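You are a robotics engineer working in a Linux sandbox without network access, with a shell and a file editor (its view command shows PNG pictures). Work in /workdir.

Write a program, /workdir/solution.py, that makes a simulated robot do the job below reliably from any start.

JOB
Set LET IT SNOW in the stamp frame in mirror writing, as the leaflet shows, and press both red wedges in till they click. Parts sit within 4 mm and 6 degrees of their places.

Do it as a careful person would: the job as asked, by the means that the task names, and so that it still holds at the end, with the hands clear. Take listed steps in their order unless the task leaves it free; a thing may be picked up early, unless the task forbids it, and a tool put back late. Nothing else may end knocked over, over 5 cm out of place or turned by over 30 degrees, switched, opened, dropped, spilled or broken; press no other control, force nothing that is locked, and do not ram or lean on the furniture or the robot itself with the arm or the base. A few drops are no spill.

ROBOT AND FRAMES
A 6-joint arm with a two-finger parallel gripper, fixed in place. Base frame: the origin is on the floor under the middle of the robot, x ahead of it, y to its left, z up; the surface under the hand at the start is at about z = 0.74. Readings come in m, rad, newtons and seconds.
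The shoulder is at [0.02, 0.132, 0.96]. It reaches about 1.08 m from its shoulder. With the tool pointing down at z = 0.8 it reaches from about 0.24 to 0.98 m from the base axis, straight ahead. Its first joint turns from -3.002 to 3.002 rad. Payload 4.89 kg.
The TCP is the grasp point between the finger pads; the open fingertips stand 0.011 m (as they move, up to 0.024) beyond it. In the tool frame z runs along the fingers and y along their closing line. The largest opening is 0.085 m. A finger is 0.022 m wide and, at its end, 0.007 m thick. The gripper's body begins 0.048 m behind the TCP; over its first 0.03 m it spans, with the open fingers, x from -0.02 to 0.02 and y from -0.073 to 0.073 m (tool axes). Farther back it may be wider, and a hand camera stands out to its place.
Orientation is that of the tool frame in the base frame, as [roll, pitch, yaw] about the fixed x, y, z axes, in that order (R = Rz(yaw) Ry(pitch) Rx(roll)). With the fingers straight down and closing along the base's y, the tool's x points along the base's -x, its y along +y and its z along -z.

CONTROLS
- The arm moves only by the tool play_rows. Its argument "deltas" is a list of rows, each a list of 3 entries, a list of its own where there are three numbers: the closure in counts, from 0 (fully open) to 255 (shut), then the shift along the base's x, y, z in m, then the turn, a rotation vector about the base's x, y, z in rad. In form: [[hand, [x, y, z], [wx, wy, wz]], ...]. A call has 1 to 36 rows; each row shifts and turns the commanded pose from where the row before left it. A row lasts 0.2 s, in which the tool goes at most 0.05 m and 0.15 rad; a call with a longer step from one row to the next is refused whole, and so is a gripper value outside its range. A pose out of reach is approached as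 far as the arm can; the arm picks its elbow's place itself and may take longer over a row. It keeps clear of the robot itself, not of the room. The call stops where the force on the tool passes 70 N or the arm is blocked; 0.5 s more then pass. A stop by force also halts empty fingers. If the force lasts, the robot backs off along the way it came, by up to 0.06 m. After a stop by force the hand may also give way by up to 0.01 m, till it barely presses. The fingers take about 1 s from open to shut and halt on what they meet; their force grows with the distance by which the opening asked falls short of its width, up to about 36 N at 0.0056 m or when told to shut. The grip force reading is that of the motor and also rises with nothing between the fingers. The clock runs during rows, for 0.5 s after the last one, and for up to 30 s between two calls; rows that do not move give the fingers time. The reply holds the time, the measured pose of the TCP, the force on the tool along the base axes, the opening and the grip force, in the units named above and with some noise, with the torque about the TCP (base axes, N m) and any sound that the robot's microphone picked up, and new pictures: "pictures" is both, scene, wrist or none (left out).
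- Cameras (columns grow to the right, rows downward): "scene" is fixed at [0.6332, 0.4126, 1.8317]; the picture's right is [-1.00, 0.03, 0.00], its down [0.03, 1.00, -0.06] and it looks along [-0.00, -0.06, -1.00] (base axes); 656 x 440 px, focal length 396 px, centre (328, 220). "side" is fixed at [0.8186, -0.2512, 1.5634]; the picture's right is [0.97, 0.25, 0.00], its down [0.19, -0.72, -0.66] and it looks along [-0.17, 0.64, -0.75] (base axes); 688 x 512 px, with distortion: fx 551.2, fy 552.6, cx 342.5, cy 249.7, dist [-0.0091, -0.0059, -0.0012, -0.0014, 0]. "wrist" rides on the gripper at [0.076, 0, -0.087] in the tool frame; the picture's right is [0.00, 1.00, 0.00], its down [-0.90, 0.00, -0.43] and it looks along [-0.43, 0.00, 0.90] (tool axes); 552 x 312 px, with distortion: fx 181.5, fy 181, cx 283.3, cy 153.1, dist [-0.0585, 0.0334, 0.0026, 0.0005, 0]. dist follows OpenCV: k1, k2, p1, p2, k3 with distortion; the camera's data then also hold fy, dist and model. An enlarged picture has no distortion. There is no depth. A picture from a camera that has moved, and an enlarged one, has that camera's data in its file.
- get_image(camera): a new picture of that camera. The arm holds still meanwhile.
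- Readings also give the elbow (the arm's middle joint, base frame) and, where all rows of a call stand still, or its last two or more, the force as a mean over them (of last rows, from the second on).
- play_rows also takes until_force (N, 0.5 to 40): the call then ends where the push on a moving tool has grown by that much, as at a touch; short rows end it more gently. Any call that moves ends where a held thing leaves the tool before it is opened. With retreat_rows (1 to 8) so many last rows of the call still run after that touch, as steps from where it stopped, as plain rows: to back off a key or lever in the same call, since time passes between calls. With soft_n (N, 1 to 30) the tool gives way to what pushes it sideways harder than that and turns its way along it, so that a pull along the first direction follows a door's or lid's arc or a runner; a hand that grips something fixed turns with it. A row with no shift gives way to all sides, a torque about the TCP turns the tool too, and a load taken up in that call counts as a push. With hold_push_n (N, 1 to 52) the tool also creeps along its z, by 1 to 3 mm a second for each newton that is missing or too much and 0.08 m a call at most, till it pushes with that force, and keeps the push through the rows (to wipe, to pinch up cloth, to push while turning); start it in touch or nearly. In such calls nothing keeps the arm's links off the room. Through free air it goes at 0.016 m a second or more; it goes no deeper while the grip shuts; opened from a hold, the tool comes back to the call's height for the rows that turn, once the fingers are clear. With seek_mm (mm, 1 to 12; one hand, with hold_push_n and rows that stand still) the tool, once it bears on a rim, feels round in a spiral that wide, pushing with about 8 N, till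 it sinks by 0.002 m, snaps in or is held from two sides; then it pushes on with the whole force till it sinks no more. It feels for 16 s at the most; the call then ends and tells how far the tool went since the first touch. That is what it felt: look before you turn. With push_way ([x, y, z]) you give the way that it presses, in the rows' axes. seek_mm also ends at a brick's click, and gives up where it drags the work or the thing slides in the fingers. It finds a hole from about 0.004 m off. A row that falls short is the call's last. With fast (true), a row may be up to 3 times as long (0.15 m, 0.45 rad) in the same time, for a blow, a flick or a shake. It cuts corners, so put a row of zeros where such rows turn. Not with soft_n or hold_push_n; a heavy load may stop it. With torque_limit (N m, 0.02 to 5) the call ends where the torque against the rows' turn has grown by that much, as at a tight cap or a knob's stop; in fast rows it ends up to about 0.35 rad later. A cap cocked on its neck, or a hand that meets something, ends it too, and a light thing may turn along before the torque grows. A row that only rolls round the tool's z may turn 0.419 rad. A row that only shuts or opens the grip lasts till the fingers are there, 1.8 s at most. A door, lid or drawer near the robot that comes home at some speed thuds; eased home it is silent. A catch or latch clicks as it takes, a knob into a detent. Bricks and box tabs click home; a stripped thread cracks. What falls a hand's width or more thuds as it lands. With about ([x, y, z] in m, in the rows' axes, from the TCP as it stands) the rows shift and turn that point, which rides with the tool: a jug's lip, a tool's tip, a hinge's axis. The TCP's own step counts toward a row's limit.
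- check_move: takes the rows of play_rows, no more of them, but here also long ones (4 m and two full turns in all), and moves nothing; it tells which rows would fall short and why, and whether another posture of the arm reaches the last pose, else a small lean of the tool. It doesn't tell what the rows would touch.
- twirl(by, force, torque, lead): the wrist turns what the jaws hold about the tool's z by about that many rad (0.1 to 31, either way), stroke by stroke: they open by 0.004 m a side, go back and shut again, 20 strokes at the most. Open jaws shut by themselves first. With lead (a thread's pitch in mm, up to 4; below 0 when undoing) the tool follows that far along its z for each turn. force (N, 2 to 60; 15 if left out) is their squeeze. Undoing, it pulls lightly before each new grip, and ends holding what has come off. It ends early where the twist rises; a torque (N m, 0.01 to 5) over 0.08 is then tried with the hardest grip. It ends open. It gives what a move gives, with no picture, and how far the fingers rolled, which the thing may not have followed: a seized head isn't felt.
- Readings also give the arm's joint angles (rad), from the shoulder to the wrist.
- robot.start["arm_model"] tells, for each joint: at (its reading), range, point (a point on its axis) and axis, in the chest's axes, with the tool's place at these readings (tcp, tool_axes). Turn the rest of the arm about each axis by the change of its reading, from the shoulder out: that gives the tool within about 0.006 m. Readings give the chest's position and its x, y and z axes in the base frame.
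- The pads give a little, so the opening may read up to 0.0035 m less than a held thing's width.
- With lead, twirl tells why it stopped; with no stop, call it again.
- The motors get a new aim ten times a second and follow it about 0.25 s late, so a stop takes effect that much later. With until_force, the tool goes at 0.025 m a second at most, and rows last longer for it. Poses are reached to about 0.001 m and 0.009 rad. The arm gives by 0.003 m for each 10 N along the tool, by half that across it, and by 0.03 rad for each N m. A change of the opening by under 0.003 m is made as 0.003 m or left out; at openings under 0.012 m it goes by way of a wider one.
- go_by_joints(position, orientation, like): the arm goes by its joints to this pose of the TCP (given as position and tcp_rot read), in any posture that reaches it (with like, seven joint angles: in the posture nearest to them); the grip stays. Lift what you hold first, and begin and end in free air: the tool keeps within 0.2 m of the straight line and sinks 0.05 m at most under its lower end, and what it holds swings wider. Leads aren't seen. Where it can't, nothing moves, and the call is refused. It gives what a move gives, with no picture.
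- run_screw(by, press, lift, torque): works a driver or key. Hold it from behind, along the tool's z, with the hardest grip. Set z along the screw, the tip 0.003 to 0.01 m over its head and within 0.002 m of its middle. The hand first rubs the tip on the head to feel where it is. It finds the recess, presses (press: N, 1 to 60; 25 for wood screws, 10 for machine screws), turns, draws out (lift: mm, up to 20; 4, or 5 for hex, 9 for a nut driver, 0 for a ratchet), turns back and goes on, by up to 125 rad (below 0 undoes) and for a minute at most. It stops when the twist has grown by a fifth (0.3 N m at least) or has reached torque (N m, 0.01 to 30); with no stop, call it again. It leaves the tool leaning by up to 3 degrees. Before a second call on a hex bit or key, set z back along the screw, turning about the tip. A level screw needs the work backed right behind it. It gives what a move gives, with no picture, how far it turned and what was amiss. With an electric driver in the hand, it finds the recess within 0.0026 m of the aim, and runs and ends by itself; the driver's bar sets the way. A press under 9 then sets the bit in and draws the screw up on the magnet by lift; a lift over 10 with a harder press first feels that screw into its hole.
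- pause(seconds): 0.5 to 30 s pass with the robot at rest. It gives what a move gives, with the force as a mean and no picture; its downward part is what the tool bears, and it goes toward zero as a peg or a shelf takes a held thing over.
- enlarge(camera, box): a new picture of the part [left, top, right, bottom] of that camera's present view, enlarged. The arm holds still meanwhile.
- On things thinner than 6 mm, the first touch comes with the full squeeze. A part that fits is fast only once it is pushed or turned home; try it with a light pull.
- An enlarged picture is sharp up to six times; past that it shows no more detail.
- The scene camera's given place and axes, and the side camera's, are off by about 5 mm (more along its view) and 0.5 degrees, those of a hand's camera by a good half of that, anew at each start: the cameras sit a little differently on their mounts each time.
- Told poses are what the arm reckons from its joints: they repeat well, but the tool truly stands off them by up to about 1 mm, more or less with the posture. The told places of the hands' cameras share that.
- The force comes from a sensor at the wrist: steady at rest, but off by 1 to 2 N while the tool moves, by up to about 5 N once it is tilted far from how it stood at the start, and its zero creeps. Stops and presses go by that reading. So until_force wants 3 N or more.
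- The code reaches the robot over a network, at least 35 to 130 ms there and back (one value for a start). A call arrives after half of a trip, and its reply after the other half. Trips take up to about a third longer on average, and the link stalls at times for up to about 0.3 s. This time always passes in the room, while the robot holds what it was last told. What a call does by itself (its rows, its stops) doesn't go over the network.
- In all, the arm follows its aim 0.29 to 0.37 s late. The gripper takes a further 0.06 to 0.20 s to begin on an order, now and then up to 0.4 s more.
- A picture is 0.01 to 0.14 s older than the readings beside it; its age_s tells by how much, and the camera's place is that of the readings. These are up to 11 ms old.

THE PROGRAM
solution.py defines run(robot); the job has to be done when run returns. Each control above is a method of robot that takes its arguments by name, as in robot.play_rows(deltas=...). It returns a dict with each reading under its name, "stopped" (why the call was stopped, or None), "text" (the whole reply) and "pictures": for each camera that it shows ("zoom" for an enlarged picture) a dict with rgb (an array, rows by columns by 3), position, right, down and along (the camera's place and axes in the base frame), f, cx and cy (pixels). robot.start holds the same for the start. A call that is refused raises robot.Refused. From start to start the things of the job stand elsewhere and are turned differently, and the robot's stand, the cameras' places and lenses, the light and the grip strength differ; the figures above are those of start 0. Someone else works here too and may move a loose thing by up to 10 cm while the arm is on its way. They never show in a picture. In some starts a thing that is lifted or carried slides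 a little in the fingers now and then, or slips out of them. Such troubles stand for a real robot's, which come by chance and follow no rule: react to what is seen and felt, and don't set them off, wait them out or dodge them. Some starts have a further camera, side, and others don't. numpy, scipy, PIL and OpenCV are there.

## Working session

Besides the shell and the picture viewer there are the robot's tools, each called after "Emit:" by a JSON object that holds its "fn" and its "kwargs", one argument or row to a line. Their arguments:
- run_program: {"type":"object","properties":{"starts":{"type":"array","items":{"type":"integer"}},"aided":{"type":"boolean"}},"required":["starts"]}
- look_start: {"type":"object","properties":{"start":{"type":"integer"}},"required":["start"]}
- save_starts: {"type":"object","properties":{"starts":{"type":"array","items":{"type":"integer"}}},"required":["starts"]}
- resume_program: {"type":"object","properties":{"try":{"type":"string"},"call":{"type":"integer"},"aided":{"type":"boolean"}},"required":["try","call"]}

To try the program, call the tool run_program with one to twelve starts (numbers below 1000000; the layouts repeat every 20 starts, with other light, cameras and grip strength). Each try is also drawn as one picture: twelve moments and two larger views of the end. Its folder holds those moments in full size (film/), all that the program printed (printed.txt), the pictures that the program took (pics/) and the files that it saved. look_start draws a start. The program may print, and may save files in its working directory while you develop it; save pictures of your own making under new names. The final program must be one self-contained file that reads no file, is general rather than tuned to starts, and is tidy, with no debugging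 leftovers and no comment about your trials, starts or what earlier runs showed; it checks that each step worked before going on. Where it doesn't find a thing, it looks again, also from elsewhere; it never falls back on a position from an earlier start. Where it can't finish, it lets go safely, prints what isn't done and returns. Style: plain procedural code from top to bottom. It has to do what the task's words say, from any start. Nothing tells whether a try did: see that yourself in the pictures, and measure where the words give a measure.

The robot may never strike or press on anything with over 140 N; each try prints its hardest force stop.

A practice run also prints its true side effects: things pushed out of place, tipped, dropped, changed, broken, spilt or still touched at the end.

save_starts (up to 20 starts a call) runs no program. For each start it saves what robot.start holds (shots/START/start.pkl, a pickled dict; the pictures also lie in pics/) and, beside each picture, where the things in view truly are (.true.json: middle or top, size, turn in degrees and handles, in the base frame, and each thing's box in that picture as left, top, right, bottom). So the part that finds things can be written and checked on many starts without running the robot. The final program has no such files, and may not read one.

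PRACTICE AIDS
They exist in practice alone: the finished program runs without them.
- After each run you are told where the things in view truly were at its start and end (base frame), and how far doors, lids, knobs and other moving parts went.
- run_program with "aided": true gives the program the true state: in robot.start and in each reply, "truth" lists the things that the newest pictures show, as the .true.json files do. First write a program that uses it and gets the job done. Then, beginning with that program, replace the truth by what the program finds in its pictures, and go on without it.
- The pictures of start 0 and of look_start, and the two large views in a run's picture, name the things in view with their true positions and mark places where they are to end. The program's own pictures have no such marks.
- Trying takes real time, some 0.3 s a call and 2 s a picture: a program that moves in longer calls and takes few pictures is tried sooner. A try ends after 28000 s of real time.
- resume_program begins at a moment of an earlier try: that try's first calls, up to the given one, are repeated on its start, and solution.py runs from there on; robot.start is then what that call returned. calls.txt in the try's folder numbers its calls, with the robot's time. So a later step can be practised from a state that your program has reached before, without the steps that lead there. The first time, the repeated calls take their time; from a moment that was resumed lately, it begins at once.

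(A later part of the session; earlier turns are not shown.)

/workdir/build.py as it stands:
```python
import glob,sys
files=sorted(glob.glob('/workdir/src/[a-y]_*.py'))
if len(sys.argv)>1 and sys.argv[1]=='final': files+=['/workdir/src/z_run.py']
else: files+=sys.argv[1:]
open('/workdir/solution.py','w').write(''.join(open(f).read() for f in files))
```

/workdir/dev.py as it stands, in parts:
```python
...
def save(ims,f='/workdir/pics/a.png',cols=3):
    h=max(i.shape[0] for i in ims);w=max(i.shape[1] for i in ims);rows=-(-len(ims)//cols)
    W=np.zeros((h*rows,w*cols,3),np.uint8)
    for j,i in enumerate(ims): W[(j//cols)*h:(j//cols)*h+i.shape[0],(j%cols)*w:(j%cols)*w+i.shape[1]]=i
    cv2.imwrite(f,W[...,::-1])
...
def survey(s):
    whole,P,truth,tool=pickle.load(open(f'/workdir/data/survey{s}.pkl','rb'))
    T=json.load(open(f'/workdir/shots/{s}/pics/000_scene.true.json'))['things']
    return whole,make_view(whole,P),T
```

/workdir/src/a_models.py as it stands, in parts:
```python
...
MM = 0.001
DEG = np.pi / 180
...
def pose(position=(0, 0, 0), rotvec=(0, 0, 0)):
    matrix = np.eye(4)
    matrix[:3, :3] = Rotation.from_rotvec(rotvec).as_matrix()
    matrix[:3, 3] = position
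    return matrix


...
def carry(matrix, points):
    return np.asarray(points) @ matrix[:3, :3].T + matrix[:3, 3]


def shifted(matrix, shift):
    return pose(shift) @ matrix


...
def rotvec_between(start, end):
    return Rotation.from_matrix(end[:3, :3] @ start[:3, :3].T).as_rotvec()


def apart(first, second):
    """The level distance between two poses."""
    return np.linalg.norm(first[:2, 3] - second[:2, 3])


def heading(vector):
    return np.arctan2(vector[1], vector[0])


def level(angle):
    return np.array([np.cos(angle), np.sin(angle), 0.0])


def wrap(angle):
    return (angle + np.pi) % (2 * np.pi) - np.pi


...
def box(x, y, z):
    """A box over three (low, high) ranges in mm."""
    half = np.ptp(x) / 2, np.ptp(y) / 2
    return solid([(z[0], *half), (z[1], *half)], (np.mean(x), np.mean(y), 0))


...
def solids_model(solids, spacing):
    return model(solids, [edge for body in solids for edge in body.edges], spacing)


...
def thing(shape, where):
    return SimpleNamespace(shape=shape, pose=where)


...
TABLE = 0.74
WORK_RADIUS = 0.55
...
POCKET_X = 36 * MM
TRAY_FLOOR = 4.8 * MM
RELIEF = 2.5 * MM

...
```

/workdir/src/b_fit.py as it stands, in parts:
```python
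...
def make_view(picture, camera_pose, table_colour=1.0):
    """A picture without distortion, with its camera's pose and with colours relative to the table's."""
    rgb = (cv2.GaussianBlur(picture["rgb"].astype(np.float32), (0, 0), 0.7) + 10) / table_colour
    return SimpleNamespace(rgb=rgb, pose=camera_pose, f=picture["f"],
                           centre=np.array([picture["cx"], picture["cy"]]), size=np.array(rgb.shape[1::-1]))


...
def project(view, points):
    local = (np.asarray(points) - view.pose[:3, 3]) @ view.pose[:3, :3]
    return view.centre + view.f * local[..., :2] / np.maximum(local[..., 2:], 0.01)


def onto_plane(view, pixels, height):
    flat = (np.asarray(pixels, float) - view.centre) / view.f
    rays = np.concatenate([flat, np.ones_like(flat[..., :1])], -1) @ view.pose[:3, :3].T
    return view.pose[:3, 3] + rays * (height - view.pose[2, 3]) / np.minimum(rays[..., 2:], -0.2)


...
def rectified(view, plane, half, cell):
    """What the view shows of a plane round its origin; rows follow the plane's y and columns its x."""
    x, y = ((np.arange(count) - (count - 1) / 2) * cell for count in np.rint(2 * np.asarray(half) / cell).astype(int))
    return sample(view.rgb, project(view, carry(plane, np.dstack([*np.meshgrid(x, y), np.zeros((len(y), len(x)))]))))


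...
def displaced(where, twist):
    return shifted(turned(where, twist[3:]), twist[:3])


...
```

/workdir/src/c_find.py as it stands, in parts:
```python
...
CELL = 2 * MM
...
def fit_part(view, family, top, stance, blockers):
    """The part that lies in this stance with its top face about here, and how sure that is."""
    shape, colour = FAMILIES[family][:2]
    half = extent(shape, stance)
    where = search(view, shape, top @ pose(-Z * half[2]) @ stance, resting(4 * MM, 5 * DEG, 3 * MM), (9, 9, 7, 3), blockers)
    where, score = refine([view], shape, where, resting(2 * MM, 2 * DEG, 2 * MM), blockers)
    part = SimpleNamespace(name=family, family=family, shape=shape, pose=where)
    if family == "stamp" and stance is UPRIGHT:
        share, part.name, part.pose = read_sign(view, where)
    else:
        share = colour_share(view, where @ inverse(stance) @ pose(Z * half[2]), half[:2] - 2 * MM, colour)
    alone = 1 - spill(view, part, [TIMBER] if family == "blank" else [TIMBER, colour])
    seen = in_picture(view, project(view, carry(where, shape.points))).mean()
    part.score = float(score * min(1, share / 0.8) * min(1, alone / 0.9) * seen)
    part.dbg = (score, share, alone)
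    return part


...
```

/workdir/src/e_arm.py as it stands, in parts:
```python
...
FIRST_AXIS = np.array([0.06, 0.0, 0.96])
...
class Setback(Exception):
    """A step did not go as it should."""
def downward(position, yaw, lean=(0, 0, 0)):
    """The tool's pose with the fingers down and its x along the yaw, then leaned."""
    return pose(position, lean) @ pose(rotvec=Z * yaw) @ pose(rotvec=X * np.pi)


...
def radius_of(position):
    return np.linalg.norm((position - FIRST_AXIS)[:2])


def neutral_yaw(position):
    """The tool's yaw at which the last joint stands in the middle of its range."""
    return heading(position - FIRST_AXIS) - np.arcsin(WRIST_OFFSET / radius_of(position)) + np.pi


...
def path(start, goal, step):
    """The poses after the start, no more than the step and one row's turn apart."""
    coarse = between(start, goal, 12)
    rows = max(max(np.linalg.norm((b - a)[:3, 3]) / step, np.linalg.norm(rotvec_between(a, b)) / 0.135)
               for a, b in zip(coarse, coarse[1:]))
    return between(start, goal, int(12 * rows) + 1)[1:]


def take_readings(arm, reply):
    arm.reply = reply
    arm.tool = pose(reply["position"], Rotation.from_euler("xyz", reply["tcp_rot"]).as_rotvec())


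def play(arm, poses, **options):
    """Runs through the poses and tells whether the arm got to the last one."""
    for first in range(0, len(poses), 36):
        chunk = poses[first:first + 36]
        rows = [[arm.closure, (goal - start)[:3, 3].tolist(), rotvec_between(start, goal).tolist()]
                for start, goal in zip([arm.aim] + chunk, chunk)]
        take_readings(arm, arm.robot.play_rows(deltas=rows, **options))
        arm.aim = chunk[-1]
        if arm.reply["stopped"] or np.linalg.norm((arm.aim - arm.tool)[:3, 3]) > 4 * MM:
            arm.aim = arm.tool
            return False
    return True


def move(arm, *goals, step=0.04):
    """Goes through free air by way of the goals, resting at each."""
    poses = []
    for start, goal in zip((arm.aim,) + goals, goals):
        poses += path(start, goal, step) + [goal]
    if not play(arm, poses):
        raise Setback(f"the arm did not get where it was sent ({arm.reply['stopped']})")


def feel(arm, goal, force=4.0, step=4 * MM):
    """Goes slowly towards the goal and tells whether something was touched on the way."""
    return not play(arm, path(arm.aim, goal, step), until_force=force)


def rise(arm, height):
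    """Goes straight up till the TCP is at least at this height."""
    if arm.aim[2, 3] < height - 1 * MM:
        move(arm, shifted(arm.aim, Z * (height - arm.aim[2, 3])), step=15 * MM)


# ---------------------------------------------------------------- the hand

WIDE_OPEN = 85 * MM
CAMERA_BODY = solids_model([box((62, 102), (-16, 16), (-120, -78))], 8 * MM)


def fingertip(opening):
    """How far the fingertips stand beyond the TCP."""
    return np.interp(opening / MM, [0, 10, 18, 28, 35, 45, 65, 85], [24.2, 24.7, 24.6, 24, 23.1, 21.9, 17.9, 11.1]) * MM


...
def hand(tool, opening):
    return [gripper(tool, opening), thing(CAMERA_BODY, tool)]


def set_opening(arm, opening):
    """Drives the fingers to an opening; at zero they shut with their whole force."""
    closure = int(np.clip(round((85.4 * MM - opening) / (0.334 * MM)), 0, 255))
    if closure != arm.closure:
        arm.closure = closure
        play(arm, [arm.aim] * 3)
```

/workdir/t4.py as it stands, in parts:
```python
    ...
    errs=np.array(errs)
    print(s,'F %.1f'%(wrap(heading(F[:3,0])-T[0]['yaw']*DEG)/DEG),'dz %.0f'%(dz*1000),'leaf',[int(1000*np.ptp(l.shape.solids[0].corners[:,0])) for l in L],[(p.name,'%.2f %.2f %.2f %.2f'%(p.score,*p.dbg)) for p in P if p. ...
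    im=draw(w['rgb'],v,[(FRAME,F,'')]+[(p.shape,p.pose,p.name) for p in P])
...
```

Emit:
{"fn": "run_program", "kwargs": {
  "starts": [1],
  "aided": true
}}

```text
start 1: the program ran to its end; ended at 110 s after 58 calls; force stops 0; side effects: none; picture: runs/014_start1/film.png
truly, at the start (base frame, m): stamp frame middle [0.612, -0.171, 0.749], turned -62.0 degrees; letter l stamp middle [0.547, 0.061, 0.759], turned 11.0 degrees; letter e stamp middle [0.526, -0.384, 0.759], turned 175.0 degrees; letter t stamp middle [0.632, 0.178, 0.759], turned 84.0 degrees; blank spacer middle [0.639, -0.33, 0.757], turned -131.0 degrees; letter i stamp middle [0.559, -0.524, 0.759], turned -101.0 degrees; letter t stamp middle [0.578, 0.173, 0.759], turned 144.0 degrees; snowflake stamp middle [0.504, 0.086, 0.759], turned 89.0 degrees; letter s stamp middle [0.538, -0.48, 0.759], turned -102.0 degrees; letter n stamp middle [0.523, 0.162, 0.759], turned -106.0 degrees; letter o stamp middle [0.581, -0.369, 0.759], turned 62.0 degrees; letter w stamp middle [0.653, 0.129, 0.759], turned 76.0 degrees; snowflake stamp middle [0.52, -0.326, 0.759], turned -88.0 degrees; spacing bar middle [0.698, 0.125, 0.752], turned -92.0 degrees; spacing bar middle [0.699, -0.453, 0.752], turned -90.0 degrees; locking wedge middle [0.565, 0.111, 0.753], turned -36.0 degrees
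truly, at the end (base frame, m): stamp frame middle [0.612, -0.171, 0.749], turned -62.0 degrees; letter l stamp middle [0.547, 0.061, 0.759], turned 11.0 degrees; letter e stamp middle [0.526, -0.384, 0.759], turned 175.0 degrees; letter t stamp middle [0.632, 0.178, 0.759], turned 84.0 degrees; blank spacer middle [0.639, -0.33, 0.757], turned -131.0 degrees; letter i stamp middle [0.559, -0.524, 0.759], turned -101.0 degrees; letter t stamp middle [0.578, 0.173, 0.759], turned 144.0 degrees; snowflake stamp middle [0.504, 0.086, 0.759], turned 89.0 degrees; letter s stamp middle [0.538, -0.48, 0.759], turned -102.0 degrees; letter n stamp middle [0.523, 0.162, 0.759], turned -106.0 degrees; letter o stamp middle [0.581, -0.369, 0.759], turned 62.0 degrees; letter w stamp middle [0.653, 0.129, 0.759], turned 76.0 degrees; snowflake stamp middle [0.52, -0.326, 0.759], turned -88.0 degrees; spacing bar middle [0.698, 0.125, 0.752], turned -92.0 degrees; spacing bar middle [0.699, -0.453, 0.752], turned -90.0 degrees; locking wedge middle [0.565, 0.111, 0.753], turned -36.0 degrees
s was asked; the commanded pose now lies on the row's line, as far along as the tool got
0.0 14 thick 11.6 [0.8, -0.1, -0.3] stopped in row 11: the force on the tool changed by as much as was asked; the commanded pose now lies on the row's line, as far along as the tool got
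0.0 16.5 thick 11.7 [1.1, 0.0, -0.2] stopped in row 11: the force on the tool changed by as much as was asked; the commanded pose now lies on the row's line, as far along as the tool got
open t=59.7 [0.6914, -0.1289, 0.8306] F [0.2, -0.6, 0.5] w 0.022 None
table t=64.4 [0.7044, -0.1216, 0.7647] F [0.4, -0.1, 0.4] w 0.022 stopped in row 14: the force on the tool changed by as much as was asked; the commanded pose now lies on the row's line, as far along as the tool got
 tip 24.700000000000056
0.022 2 thick 5.0 [0.7, 1.1, 2.6] stopped in row 17: the force on the tool changed by as much as was asked; the commanded pose now lies on the row's line, as far along as the tool got
0.022 4 thick 5.9 [1.2, 0.4, -0.4] stopped in row 17: the force on the tool changed by as much as was asked; the commanded pose now lies on the row's line, as far along as the tool got
0.022 6 thick 5.4 [2.1, 0.9, -0.3] stopped in row 17: the force on the tool changed by as much as was asked; the commanded pose now lies on the row's line, as far along as the tool got
0.022 8 thick 11.2 [2.1, 0.2, 0.1] stopped in row 12: the force on the tool changed by as much as was asked; the commanded pose now lies on the row's line, as far along as the tool got
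0.022 10 thick 11.9 [1.6, 0.3, -0.1] stopped in row 11: the force on the tool changed by as much as was asked; the commanded pose now lies on the row's line, as far along as the tool got
0.022 12 thick 12.6 [1.4, 0.6, -0.1] stopped in row 10: the force on the tool changed by as much as was asked; the commanded pose now lies on the row's line, as far along as the tool got
0.022 14 thick 12.8 [1.6, 0.1, -0.1] stopped in row 10: the force on the tool changed by as much as was asked; the commanded pose now lies on the row's line, as far along as the tool got
0.022 16.5 thick 12.7 [1.4, 0.2, -0.4] stopped in row 10: the force on the tool changed by as much as was asked; the commanded pose now lies on the row's line, as far along as the tool got
dict_keys(['stopped', 'text', 'clock', 'position', 'tcp_rot', 'wrist_force', 'moment', 'grip_width', 'grip_force', 'joint angles', 'elbow', "joints allow a turn about the tool's z of", 'chest position', 'chest axes', 'truth', 'pictures'])
```

View /workdir/pics/a.png

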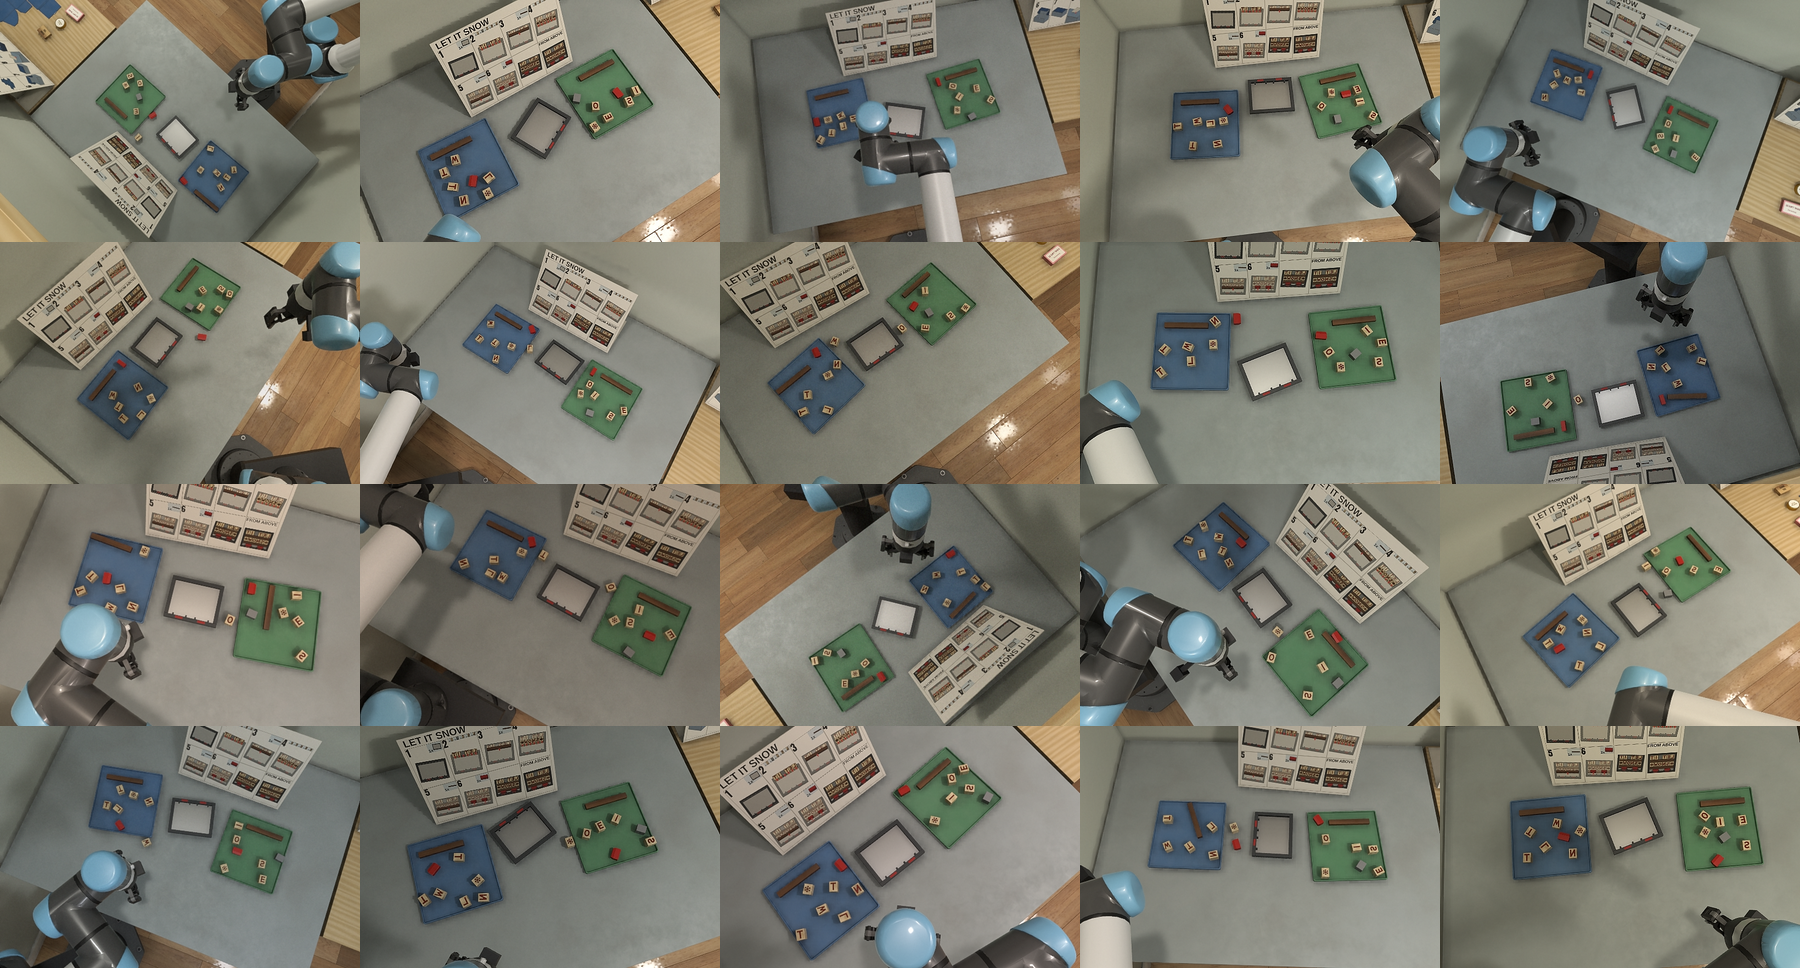

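```bash
cd /workdir && python3 - <<'EOF'
s=open('src/e_arm.py').read()
a=s.index('def play(arm'); b=s.index('# ---------------------------------------------------------------- the hand')
s=s[:a]+'''def play(arm, poses, **options):
    """Runs through the poses and tells whether the arm got to the last one."""
    for first in range(0, len(poses), 36):
        chunk = poses[first:first + 36]
        rows = [[arm.closure, (goal - start)[:3, 3].tolist(), rotvec_between(start, goal).tolist()]
                for start, goal in zip([poses[first - 1] if first else arm.tool] + chunk, chunk)]
        take_readings(arm, arm.robot.play_rows(deltas=rows, **options))
        if arm.held and arm.reply["grip_width"] < arm.held.width - 5 * MM:
            arm.held = None
            raise Setback("the part slipped out of the fingers")
        if arm.reply["stopped"]:
            return False
    return np.linalg.norm((poses[-1] - arm.tool)[:3, 3]) < 5 * MM


def move(arm, goal, step=0.04):
    """Goes to the goal through free air."""
    if not play(arm, path(arm.tool, goal, step)):
        raise Setback(f"the arm did not get where it was sent ({arm.reply['stopped']})")


def settle(arm, goal):
    """Goes to the goal and takes out what the arm misses it by."""
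    for _ in range(3):
        move(arm, goal, step=15 * MM)
        if np.linalg.norm((goal - arm.tool)[:3, 3]) < 0.3 * MM and np.linalg.norm(rotvec_between(arm.tool, goal)) < 0.25 * DEG:
            return


def feel(arm, shift, force=3.5, step=1.2 * MM):
    """Goes slowly by the shift and tells whether something was touched on the way."""
    play(arm, path(arm.tool, shifted(arm.tool, shift), step), until_force=force)
    return bool(arm.reply["stopped"])


def nudge(arm, shift):
    move(arm, shifted(arm.tool, shift), step=12 * MM)


'''+s[b:]
s=s.replace("play(arm, [arm.aim] * 3)","play(arm, [arm.tool] * 3)")
open('src/e_arm.py','w').write(s)
EOF
cat > x3.py <<'EOF'

def say(arm,t=""):
    l=arm.reply; print(t,"t=%.1f"%l["clock"],l["position"],"F",l["wrist_force"],"w",l["grip_width"],bool(l["stopped"]))
def run(robot):
    np.set_printoptions(precision=2,suppress=True,linewidth=200)
    arm=SimpleNamespace(robot=robot,closure=0,held=None)
    take_readings(arm,robot.start)
    rng=np.random.default_rng(0)
    for k in range(8):
        p=FIRST_AXIS+level(rng.uniform(-.5,.1))*rng.uniform(.5,.72); p[2]=0.83
        g=downward(p,neutral_yaw(p)+rng.uniform(-2,2)); out=[]
        for j in range(4):
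            move(arm,g); out.append((np.linalg.norm((arm.tool-g)[:3,3])/MM,np.linalg.norm(rotvec_between(g,arm.tool))/DEG))
        g=shifted(g,-Z*0.025); move(arm,g,12*MM)
        print(np.array(out).T.ravel(),(arm.tool-g)[:3,3]/MM,rotvec_between(g,arm.tool)/DEG); nudge(arm,Z*0.03)
    set_opening(arm,0)
    for x in (0.44,0.46,0.48,0.50):
        p=np.array([x,-0.43,0.79]); move(arm,downward(p,np.pi)); feel(arm,-Z*0.03); print(x,(arm.tool[2,3]-0.74-fingertip(0))/MM); nudge(arm,Z*0.025)
EOF
python3 build.py x3.py
```

```text
(no output)
```

Emit:
{"fn": "run_program", "kwargs": {
  "starts": [1],
  "aided": true
}}

```text
start 1: the program ran to its end; ended at 103 s after 61 calls; force stops 0; side effects: none; picture: runs/015_start1/film.png
truly, at the start (base frame, m): stamp frame middle [0.612, -0.171, 0.749], turned -62.0 degrees; letter l stamp middle [0.547, 0.061, 0.759], turned 11.0 degrees; letter e stamp middle [0.526, -0.384, 0.759], turned 175.0 degrees; letter t stamp middle [0.632, 0.178, 0.759], turned 84.0 degrees; blank spacer middle [0.639, -0.33, 0.757], turned -131.0 degrees; letter i stamp middle [0.559, -0.524, 0.759], turned -101.0 degrees; letter t stamp middle [0.578, 0.173, 0.759], turned 144.0 degrees; snowflake stamp middle [0.504, 0.086, 0.759], turned 89.0 degrees; letter s stamp middle [0.538, -0.48, 0.759], turned -102.0 degrees; letter n stamp middle [0.523, 0.162, 0.759], turned -106.0 degrees; letter o stamp middle [0.581, -0.369, 0.759], turned 62.0 degrees; letter w stamp middle [0.653, 0.129, 0.759], turned 76.0 degrees; snowflake stamp middle [0.52, -0.326, 0.759], turned -88.0 degrees; spacing bar middle [0.698, 0.125, 0.752], turned -92.0 degrees; spacing bar middle [0.699, -0.453, 0.752], turned -90.0 degrees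; locking wedge middle [0.565, 0.111, 0.753], turned -36.0 degrees
truly, at the end (base frame, m): stamp frame middle [0.612, -0.171, 0.749], turned -62.0 degrees; letter l stamp middle [0.547, 0.061, 0.759], turned 11.0 degrees; letter e stamp middle [0.526, -0.384, 0.759], turned 175.0 degrees; letter t stamp middle [0.632, 0.178, 0.759], turned 84.0 degrees; blank spacer middle [0.639, -0.33, 0.757], turned -131.0 degrees; letter i stamp middle [0.559, -0.524, 0.759], turned -101.0 degrees; letter t stamp middle [0.578, 0.173, 0.759], turned 144.0 degrees; snowflake stamp middle [0.504, 0.086, 0.759], turned 89.0 degrees; letter s stamp middle [0.538, -0.48, 0.759], turned -102.0 degrees; letter n stamp middle [0.523, 0.162, 0.759], turned -106.0 degrees; letter o stamp middle [0.581, -0.369, 0.759], turned 62.0 degrees; letter w stamp middle [0.653, 0.129, 0.759], turned 76.0 degrees; snowflake stamp middle [0.52, -0.326, 0.759], turned -88.0 degrees; spacing bar middle [0.698, 0.125, 0.752], turned -92.0 degrees; spacing bar middle [0.699, -0.453, 0.752], turned -90.0 degrees; locking wedge middle [0.565, 0.111, 0.753], turned -36.0 degrees
[0.77 1.13 0.97 0.69 0.41 0.24 0.51 0.32] [0.72 0.05 0.2 ] [-0.12 -0.17  0.02]
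[1.14 0.58 0.69 0.67 0.45 0.32 0.32 0.44] [-1.21  0.07 -0.1 ] [-0.02 -0.23 -0.24]
[0.76 1.07 1.11 0.48 0.37 0.5  0.43 0.37] [-0.59 -0.34  0.5 ] [ 0.16 -0.32  0.21]
[1.29 0.17 0.23 0.17 0.53 0.61 0.31 0.24] [-0.12  0.05  0.4 ] [-0.15 -0.02 -0.38]
[1.24 0.77 1.01 0.71 0.43 0.41 0.29 0.48] [0.26 0.17 0.1 ] [-0.01  0.35 -0.36]
[0.98 0.64 0.71 0.86 0.32 0.36 0.47 0.58] [0.12 0.43 0.5 ] [0.26 0.07 0.12]
[0.99 0.83 1.09 0.86 0.21 0.33 0.22 0.42] [-0.06  0.63  0.  ] [-0.07 -0.06  0.09]
[1.12 0.67 0.78 0.66 0.32 0.35 0.47 0.43] [-0.32 -0.65  0.  ] [-0.21 -0.16 -0.23]
0.44 -0.09999999999998899
0.46 0.09999999999998899
0.48 12.1
0.5 5.199999999999982
```

```bash
cd /workdir && cat > x3.py <<'EOF'

def run(robot):
    np.set_printoptions(precision=1,suppress=True,linewidth=200)
    arm=SimpleNamespace(robot=robot,closure=0,held=None)
    take_readings(arm,robot.start)
    p=np.array([0.65,-0.17,0.84]); g=downward(p,np.pi+0.5); move(arm,g); aim=g
    def step(d,n=1,**k):
        nonlocal aim
        take_readings(arm,robot.play_rows(deltas=[[0,list(np.array(d)*MM/n),[0,0,0]]]*n,**k)); aim=shifted(aim,np.array(d)*MM)
        print(d,n,k,(arm.tool-aim)[:3,3]/MM,rotvec_between(aim,arm.tool)*1000,np.array(arm.reply["joint angles"])*1000)
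    for k in range(3): step([0,0,0])
    step([0,0,0],8)
    for k in range(6): step([0.3,0,0])
    for k in range(4): step([-0.3,0,0])
    for k in range(4): step([0,0,-3],3)
    for k in range(4): step([0,0,-3],3,until_force=5)
    for k in range(3): step([0,2,0],3)
    for k in range(3): step([0,0,10],3)
EOF
python3 build.py x3.py
```

```text
(no output)
```

Emit:
{"fn": "run_program", "kwargs": {
  "starts": [1],
  "aided": true
}}

```text
start 1: the program ran to its end; ended at 35 s after 29 calls; force stops 0; side effects: none; picture: runs/016_start1/film.png
truly, at the start (base frame, m): stamp frame middle [0.612, -0.171, 0.749], turned -62.0 degrees; letter l stamp middle [0.547, 0.061, 0.759], turned 11.0 degrees; letter e stamp middle [0.526, -0.384, 0.759], turned 175.0 degrees; letter t stamp middle [0.632, 0.178, 0.759], turned 84.0 degrees; blank spacer middle [0.639, -0.33, 0.757], turned -131.0 degrees; letter i stamp middle [0.559, -0.524, 0.759], turned -101.0 degrees; letter t stamp middle [0.578, 0.173, 0.759], turned 144.0 degrees; snowflake stamp middle [0.504, 0.086, 0.759], turned 89.0 degrees; letter s stamp middle [0.538, -0.48, 0.759], turned -102.0 degrees; letter n stamp middle [0.523, 0.162, 0.759], turned -106.0 degrees; letter o stamp middle [0.581, -0.369, 0.759], turned 62.0 degrees; letter w stamp middle [0.653, 0.129, 0.759], turned 76.0 degrees; snowflake stamp middle [0.52, -0.326, 0.759], turned -88.0 degrees; spacing bar middle [0.698, 0.125, 0.752], turned -92.0 degrees; spacing bar middle [0.699, -0.453, 0.752], turned -90.0 degrees; locking wedge middle [0.565, 0.111, 0.753], turned -36.0 degrees
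truly, at the end (base frame, m): stamp frame middle [0.612, -0.171, 0.749], turned -62.0 degrees; letter l stamp middle [0.547, 0.061, 0.759], turned 11.0 degrees; letter e stamp middle [0.526, -0.384, 0.759], turned 175.0 degrees; letter t stamp middle [0.632, 0.178, 0.759], turned 84.0 degrees; blank spacer middle [0.639, -0.33, 0.757], turned -131.0 degrees; letter i stamp middle [0.559, -0.524, 0.759], turned -101.0 degrees; letter t stamp middle [0.578, 0.173, 0.759], turned 144.0 degrees; snowflake stamp middle [0.504, 0.086, 0.759], turned 89.0 degrees; letter s stamp middle [0.538, -0.48, 0.759], turned -102.0 degrees; letter n stamp middle [0.523, 0.162, 0.759], turned -106.0 degrees; letter o stamp middle [0.581, -0.369, 0.759], turned 62.0 degrees; letter w stamp middle [0.653, 0.129, 0.759], turned 76.0 degrees; snowflake stamp middle [0.52, -0.326, 0.759], turned -88.0 degrees; spacing bar middle [0.698, 0.125, 0.752], turned -92.0 degrees; spacing bar middle [0.699, -0.453, 0.752], turned -90.0 degrees; locking wedge middle [0.565, 0.111, 0.753], turned -36.0 degrees
 {} [0.1 0.  0.1] [-0.4 -2.5 -2.4] [-501.  489.    0. 1785. 2276. 1571. -998.]
[0, 0, 0] 8 {} [0.1 0.  0.1] [-0.4 -2.5 -2.4] [-501.  489.    0. 1785. 2276. 1571. -998.]
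[0.3, 0, 0] 1 {} [-0.2  0.   0.1] [-0.4 -2.5 -2.4] [-501.  489.    0. 1785. 2276. 1571. -998.]
[0.3, 0, 0] 1 {} [-0.5  0.   0.1] [-0.4 -2.5 -2.4] [-501.  489.    0. 1785. 2276. 1571. -998.]
[0.3, 0, 0] 1 {} [-0.8  0.   0.1] [-0.4 -2.5 -2.4] [-501.  489.    0. 1785. 2276. 1571. -998.]
[0.3, 0, 0] 1 {} [-0.4 -0.1 -0.3] [-0.4 -2.5 -2.4] [-501.  490.    0. 1782. 2274. 1571. -998.]
[0.3, 0, 0] 1 {} [-0.6 -0.1 -0.2] [-0.4 -2.5 -2.4] [-501.  490.    0. 1782. 2274. 1571. -998.]
[0.3, 0, 0] 1 {} [-0.9 -0.1 -0.2] [-0.4 -2.5 -2.4] [-501.  490.    0. 1782. 2274. 1571. -998.]
[-0.3, 0, 0] 1 {} [-0.6 -0.2 -0.2] [-0.4 -2.5 -2.4] [-501.  490.    0. 1782. 2274. 1571. -998.]
[-0.3, 0, 0] 1 {} [-0.3 -0.2 -0.2] [-0.4 -2.5 -2.4] [-501.  490.    0. 1782. 2274. 1571. -998.]
[-0.3, 0, 0] 1 {} [ 0.  -0.1 -0.2] [-0.4 -2.5 -2.4] [-501.  490.    0. 1782. 2274. 1571. -998.]
[-0.3, 0, 0] 1 {} [-0.5  0.1  0.1] [-0.4 -2.5 -2.4] [-501.  489.    0. 1785. 2276. 1571. -998.]
[0, 0, -3] 3 {} [-0.5  0.2 -0.5] [ 0.4 -2.  -2.4] [-501.  494.    0. 1787. 2283. 1571. -998.]
[0, 0, -3] 3 {} [-0.5  0.2 -0.3] [ 0.4 -2.  -2.4] [-501.  499.    0. 1789. 2290. 1571. -997.]
[0, 0, -3] 3 {} [-0.5  0.2 -0.4] [-0.4 -2.5 -2.4] [-501.  504.    0. 1791. 2297. 1571. -997.]
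[0, 0, -3] 3 {} [-0.3  0.   0. ] [-0.4 -2.5 -2.4] [-501.  508.    0. 1792. 2302. 1571. -997.]
[0, 0, -3] 3 {'until_force': 5} [-0.2  0.  -0.2] [-0.4 -2.5 -2.4] [-501.  513.    0. 1794. 2309. 1571. -997.]
[0, 0, -3] 3 {'until_force': 5} [-0.1  0.  -0.2] [-0.4 -2.5 -2.4] [-501.  518.    0. 1796. 2316. 1571. -997.]
[0, 0, -3] 3 {'until_force': 5} [-0.1  0.  -0.5] [ 0.4 -2.  -2.4] [-501.  524.    0. 1798. 2323. 1571. -997.]
[0, 0, -3] 3 {'until_force': 5} [-0.1  0.3  0.6] [-0.4 -2.5 -2.4] [-501.  527.    0. 1799. 2328. 1571. -997.]
[0, 2, 0] 3 {} [-0.3 -0.4  0.5] [-0.4 -2.5 -2.4] [-499.  525.    0. 1801. 2330. 1571. -995.]
[0, 2, 0] 3 {} [-0.2 -0.4 -0.3] [-0.4 -2.5 -2.4] [-496.  527.    0. 1805. 2332. 1571. -993.]
[0, 2, 0] 3 {} [-0.5  0.1 -0.4] [-0.4 -2.5 -2.4] [-492.  525.    0. 1806. 2334. 1571. -990.]
[0, 0, 10] 3 {} [-0.3  0.   0.2] [-0.4 -2.5 -2.4] [-492.  508.    0. 1799. 2309. 1571. -990.]
[0, 0, 10] 3 {} [-0.5  0.1 -0.7] [-0.4 -2.5 -2.4] [-492.  492.    0. 1794. 2288. 1571. -990.]
[0, 0, 10] 3 {} [-0.6  0.1 -0.3] [ 0.4 -2.  -2.4] [-492.  476.    0. 1785. 2264. 1571. -990.]
```

```bash
cd /workdir && head -12 runs/016_start1/printed.txt
```

```text
[0, 0, 0] 1 {} [0.1 0.  0.1] [-0.4 -2.5 -2.4] [-501.  489.    0. 1785. 2276. 1571. -998.]
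[0, 0, 0] 1 {} [0.1 0.  0.1] [-0.4 -2.5 -2.4] [-501.  489.    0. 1785. 2276. 1571. -998.]
[0, 0, 0] 1 {} [0.1 0.  0.1] [-0.4 -2.5 -2.4] [-501.  489.    0. 1785. 2276. 1571. -998.]
[0, 0, 0] 8 {} [0.1 0.  0.1] [-0.4 -2.5 -2.4] [-501.  489.    0. 1785. 2276. 1571. -998.]
[0.3, 0, 0] 1 {} [-0.2  0.   0.1] [-0.4 -2.5 -2.4] [-501.  489.    0. 1785. 2276. 1571. -998.]
[0.3, 0, 0] 1 {} [-0.5  0.   0.1] [-0.4 -2.5 -2.4] [-501.  489.    0. 1785. 2276. 1571. -998.]
[0.3, 0, 0] 1 {} [-0.8  0.   0.1] [-0.4 -2.5 -2.4] [-501.  489.    0. 1785. 2276. 1571. -998.]
[0.3, 0, 0] 1 {} [-0.4 -0.1 -0.3] [-0.4 -2.5 -2.4] [-501.  490.    0. 1782. 2274. 1571. -998.]
[0.3, 0, 0] 1 {} [-0.6 -0.1 -0.2] [-0.4 -2.5 -2.4] [-501.  490.    0. 1782. 2274. 1571. -998.]
[0.3, 0, 0] 1 {} [-0.9 -0.1 -0.2] [-0.4 -2.5 -2.4] [-501.  490.    0. 1782. 2274. 1571. -998.]
[-0.3, 0, 0] 1 {} [-0.6 -0.2 -0.2] [-0.4 -2.5 -2.4] [-501.  490.    0. 1782. 2274. 1571. -998.]
[-0.3, 0, 0] 1 {} [-0.3 -0.2 -0.2] [-0.4 -2.5 -2.4] [-501.  490.    0. 1782. 2274. 1571. -998.]
```

```bash
cd /workdir && python3 - <<'EOF'
s=open('src/e_arm.py').read()
a=s.index('def play(arm'); b=s.index('# ---------------------------------------------------------------- the hand')
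s=s[:a]+'''def play(arm, poses, **options):
    """Runs through the poses and tells whether the arm got to the last one."""
    for first in range(0, len(poses), 36):
        chunk = poses[first:first + 36]
        rows = [[arm.closure, (goal - start)[:3, 3].tolist(), rotvec_between(start, goal).tolist()]
                for start, goal in zip([arm.aim] + chunk, chunk)]
        take_readings(arm, arm.robot.play_rows(deltas=rows, **options))
        miss = np.r_[(arm.tool - chunk[-1])[:3, 3], rotvec_between(chunk[-1], arm.tool)]
        arrived = not arm.reply["stopped"] and np.linalg.norm(miss[:3]) < 4 * MM
        # The aim is drawn towards the measured pose, so that the two never drift apart.
        arm.aim = displaced(chunk[-1], miss / 4) if arrived else arm.tool
        if arm.held and arm.reply["grip_width"] < arm.held.width - 5 * MM:
            arm.held = None
            raise Setback("the part slipped out of the fingers")
        if not arrived:
            return False
    return True


def move(arm, goal, step=0.04):
    """Goes to the goal through free air."""
    if not play(arm, path(arm.aim, goal, step)):
        raise Setback(f"the arm did not get where it was sent ({arm.reply['stopped']})")


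def nudge(arm, shift):
    move(arm, shifted(arm.aim, shift), step=12 * MM)


def feel(arm, goal, force=3.5, step=1.2 * MM):
    """Goes slowly towards the goal and tells whether something stopped the hand."""
    return not play(arm, path(arm.aim, goal, step), until_force=force)


'''+s[b:]
s=s.replace("play(arm, [arm.tool] * 3)","play(arm, [arm.aim] * 3)")
s=s.replace("np.linalg.norm(rotvec_between(a, b)) / 0.135","np.linalg.norm(rotvec_between(a, b)) / 0.13")
open('src/e_arm.py','w').write(s)
s=open('src/a_models.py').read()
s=s.replace("TRAY_FLOOR = 4.8 * MM\n","TRAY_FLOOR, TRAY_RIM = 4.8 * MM, 12 * MM\n")
open('src/a_models.py','w').write(s)
s=open('src/c_find.py').read()
s=s.replace("    part.dbg = (score, share, alone)\n","")
open('src/c_find.py','w').write(s)
s=open('t4.py').read()
s=s.replace("'%.2f %.2f %.2f %.2f'%(p.score,*p.dbg)","'%.2f'%p.score")
open('t4.py','w').write(s)
EOF
python3 - <<'EOF'
exec(open('/workdir/dev.py').read())
import collections
for s in range(20):
    T=json.load(open(f'/workdir/shots/{s}/pics/000_scene.true.json'))['things']
    c=np.array(T[0]['centre']); st=pickle.load(open(f'/workdir/shots/{s}/start.pkl','rb'))
    print(s,'r %.3f az %.0f relyaw %.0f'%(radius_of(c),heading(c-FIRST_AXIS)/DEG,wrap(T[0]['yaw']*DEG-heading(c-FIRST_AXIS))/DEG),[(t['tilt'],t['foot_top_z']) for t in T if 'wedge' in t['name']],st['chest position'],st['position'])
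EOF
```

```text
0 r 0.712 az 35 relyaw 97 [(90, [0.745, 0.761])] [-0.0001, -0.0002, 0.9601] [0.4089, 0.2461, 1.0208]
1 r 0.578 az -17 relyaw -45 [(90, [0.745, 0.761])] [0.0001, 0.0001, 0.96] [0.408, 0.316, 1.0081]
2 r 0.692 az 44 relyaw -108 [(90, [0.745, 0.761])] [0.0003, 0.0001, 0.9599] [0.3998, 0.4712, 1.0869]
3 r 0.687 az 35 relyaw 98 [(90, [0.745, 0.761])] [0.0, -0.0001, 0.96] [0.5361, 0.0215, 1.0781]
4 r 0.744 az 39 relyaw -139 [(0, [0.745, 0.769])] [-0.0001, 0.0, 0.9599] [0.2913, 0.4397, 1.0117]
5 r 0.714 az 32 relyaw -78 [(0, [0.745, 0.769])] [-0.0001, -0.0, 0.9599] [0.5602, -0.0143, 1.053]
6 r 0.766 az 41 relyaw -90 [(90, [0.745, 0.761])] [-0.0, 0.0, 0.9601] [0.0913, 0.451, 1.0217]
7 r 0.697 az 30 relyaw -75 [(90, [0.745, 0.761])] [0.0001, 0.0001, 0.9601] [0.0875, 0.4609, 0.9955]
8 r 0.593 az 44 relyaw -69 [(90, [0.74, 0.756])] [-0.0001, -0.0, 0.96] [0.0636, 0.6251, 1.0226]
9 r 0.686 az 31 relyaw -77 [(0, [0.745, 0.769])] [0.0, 0.0, 0.9598] [0.3973, 0.3464, 1.0779]
10 r 0.727 az 35 relyaw -76 [(90, [0.745, 0.761])] [0.0001, 0.0002, 0.96] [0.4249, 0.3476, 1.0581]
11 r 0.579 az -22 relyaw -70 [(90, [0.745, 0.761])] [0.0001, 0.0, 0.96] [0.5209, 0.1812, 1.0274]
12 r 0.656 az 29 relyaw 54 [(90, [0.745, 0.761])] [0.0002, -0.0, 0.96] [0.4759, 0.337, 1.0814]
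13 r 0.593 az -21 relyaw -70 [(90, [0.745, 0.761])] [0.0, -0.0001, 0.9601] [0.3873, -0.3156, 1.0153]
14 r 0.561 az 44 relyaw 4 [(90, [0.745, 0.761])] [-0.0002, -0.0001, 0.9599] [-0.04, 0.457, 1.0554]
15 r 0.775 az 31 relyaw 118 [(90, [0.745, 0.761])] [0.0001, -0.0001, 0.96] [0.4505, 0.2551, 1.0051]
16 r 0.837 az 41 relyaw 115 [(90, [0.745, 0.761])] [0.0001, 0.0, 0.9597] [0.3066, 0.4074, 1.0436]
17 r 0.658 az 39 relyaw -84 [(90, [0.745, 0.761])] [0.0, -0.0001, 0.96] [0.3243, 0.3532, 1.0411]
18 r 0.740 az 34 relyaw -171 [(90, [0.74, 0.756])] [-0.0001, 0.0, 0.9601] [0.1461, 0.5096, 1.0251]
19 r 0.712 az 30 relyaw -58 [(90, [0.745, 0.761])] [-0.0, -0.0, 0.96] [0.5703, 0.0032, 1.0405]
```

```bash
cd /workdir && cat >> src/c_find.py <<'EOF'


def find_trays(view, middle):
    """The rims of the trays."""
    rgb = cv2.blur(rectified(view, pose(middle + Z * TRAY_RIM), (WORK_RADIUS, WORK_RADIUS), CELL), (3, 3))
    tinted = cv2.morphologyEx(np.uint8(rgb[..., 0] < 0.8 * rgb[..., 1]), cv2.MORPH_CLOSE, np.ones((5, 5)))
    trays = []
    for points in cv2.findContours(tinted, cv2.RETR_EXTERNAL, cv2.CHAIN_APPROX_SIMPLE)[0]:
        centre, size, yaw = cv2.minAreaRect(points)
        x, y = np.array(size) * CELL / MM / 2
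        if min(x, y) > 90 and max(x, y) < 170:
            rim = solids_model([box(*spans, (0, TRAY_RIM / MM)) for side in (1, -1) for spans in
                                [((-x, x), (side * (y - 6), side * y)), ((side * (x - 6), side * x), (-y, y))]], 10 * MM)
            rim.half = np.array([x, y, 50]) * MM
            trays.append(thing(rim, pose(middle + np.r_[np.array(centre) - (len(rgb) - 1) / 2, 0] * CELL, Z * yaw * DEG)))
    return trays
EOF
cat > t8.py <<'EOF'
exec(open('dev.py').read())
ims=[]
for s in range(20):
    w,v,T=survey(s); mid=onto_plane(v,v.centre,TABLE)
    v=make_view(w,v.pose,np.median(rectified(v,pose(mid),(.4,.4),.01),(0,1)))
    tr=find_trays(v,mid); print(s,[t.shape.half[:2]*2000 for t in tr])
    im=w['rgb'].copy()
    for t in tr:
        for b in t.shape.solids:
            c=project(v,carry(t.pose,b.corners[4:])); cv2.polylines(im,[np.int32(c)],True,(255,0,255),1)
    if s in(5,12):
        c=project(v,tr[0].pose[:3,3]).astype(int); ims.append(im[max(c[1]-300,0):c[1]+300,max(c[0]-300,0):c[0]+300])
save(ims,cols=2)
EOF
python3 t8.py
```

```text
0 [array([253.84 , 245.116]), array([257.102, 247.926])]
1 [array([243.304, 249.576]), array([244., 256.])]
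2 [array([260.256, 248.656]), array([261.944, 251.035])]
3 [array([254.285, 243.988]), array([258.68 , 249.241])]
4 [array([254.175, 244.648]), array([258.32 , 248.881])]
5 [array([257.64 , 247.029]), array([260.648, 251.966])]
6 [array([255.973, 193.747]), array([260.215, 247.487])]
7 [array([256.759, 244.932]), array([258.967, 249.773])]
8 [array([258.434, 247.834]), array([261.548, 251.917])]
9 [array([256.842, 248.135])]
10 [array([256.834, 247.655]), array([261.251, 251.097])]
11 [array([244., 254.]), array([246., 258.])]
12 [array([259.725, 250.073])]
13 [array([255.631, 247.894]), array([256.099, 246.27 ])]
14 [array([260.287, 252.81 ])]
15 [array([253.493, 244.599]), array([255.673, 246.049])]
16 [array([255.973, 244.659]), array([257.387, 247.487])]
17 [array([261.078, 251.211])]
18 [array([257.387, 243.245]), array([260.929, 250.631])]
19 [array([256.274, 246.029]), array([259.99 , 250.789])]
```

View /workdir/pics/a.png

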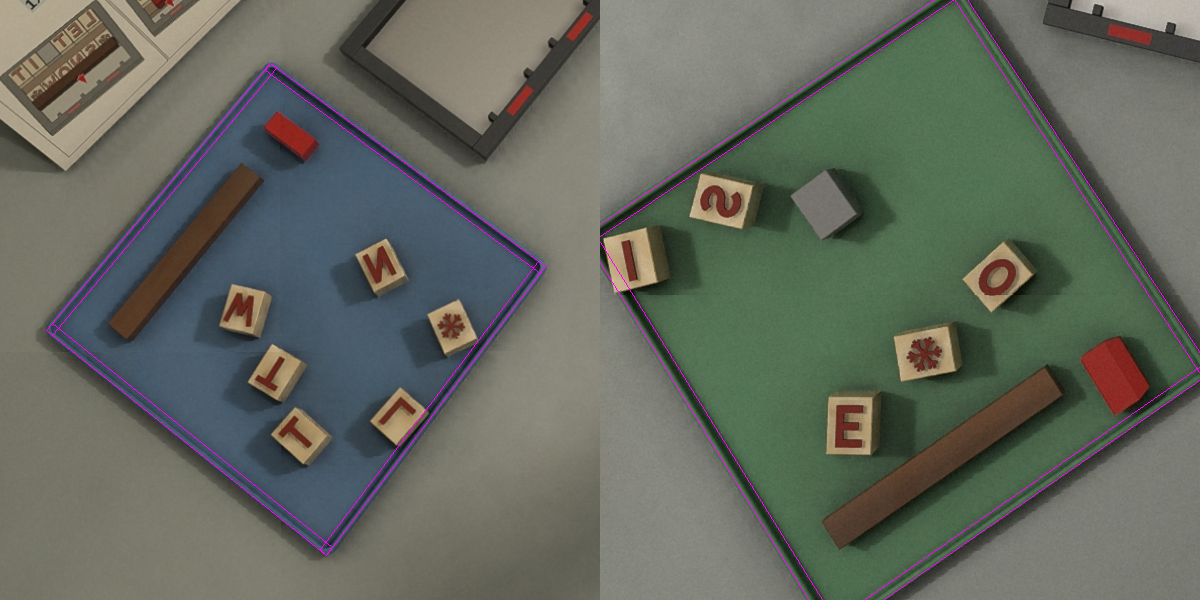

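```bash
cd /workdir && sed -i 's/np.uint8(rgb\[..., 0\] < 0.8 \* rgb\[..., 1\])/np.uint8(rgb[..., 0] < 0.78 * rgb[..., 1:].max(2))/' src/c_find.py && python3 t8.py; python3 - <<'EOF'
exec(open('/workdir/dev.py').read())
ims=[]
for s in (6,9,14,17):
    w,v,T=survey(s); mid=onto_plane(v,v.centre,TABLE)
    v=make_view(w,v.pose,np.median(rectified(v,pose(mid),(.4,.4),.01),(0,1)))
    rgb=rectified(v,pose(mid),(.55,.55),.003); ims+= [np.uint8(np.clip(rgb*128,0,255)),np.uint8(np.dstack([rgb[...,0]<.78*rgb[...,1:].max(2)]*3)*255)]
save(ims,cols=4)
EOF
```

```text
0 [array([258.886, 250.044]), array([255.752, 247.332])]
1 [array([249.842, 260.599]), array([254., 244.])]
2 [array([265.032, 253.53 ]), array([260.912, 250.196])]
3 [array([260.259, 249.713]), array([257.559, 248.4  ])]
4 [array([260.171, 250.941]), array([257.275, 247.808])]
5 [array([263.247, 252.294]), array([259.744, 251.381])]
6 [array([261.63, 251.73]), array([258.876, 247.011])]
7 [array([261.139, 249.725]), array([258.147, 248.869])]
8 [array([263.461, 253.105]), array([260.726, 251.213])]
9 [array([258.247, 248.403]), array([256.074, 247.367])]
10 [array([263.088, 253.123]), array([260.255, 250.283])]
11 [array([248., 260.]), array([258., 246.])]
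12 [array([261.63 , 253.144]), array([258.778, 249.121])]
13 [array([260.743, 253.446]), array([255.297, 245.578])]
14 [array([260.921, 250.951]), array([259.392, 251.631])]
15 [array([258.875, 249.691]), array([254.684, 245.465])]
16 [array([261.63 , 250.316]), array([257.387, 246.073])]
17 [array([263.044, 253.144]), array([260.05 , 250.449])]
18 [array([261.63, 251.73]), array([259.932, 249.635])]
19 [array([261.719, 251.389]), array([258.836, 250.056])]
```

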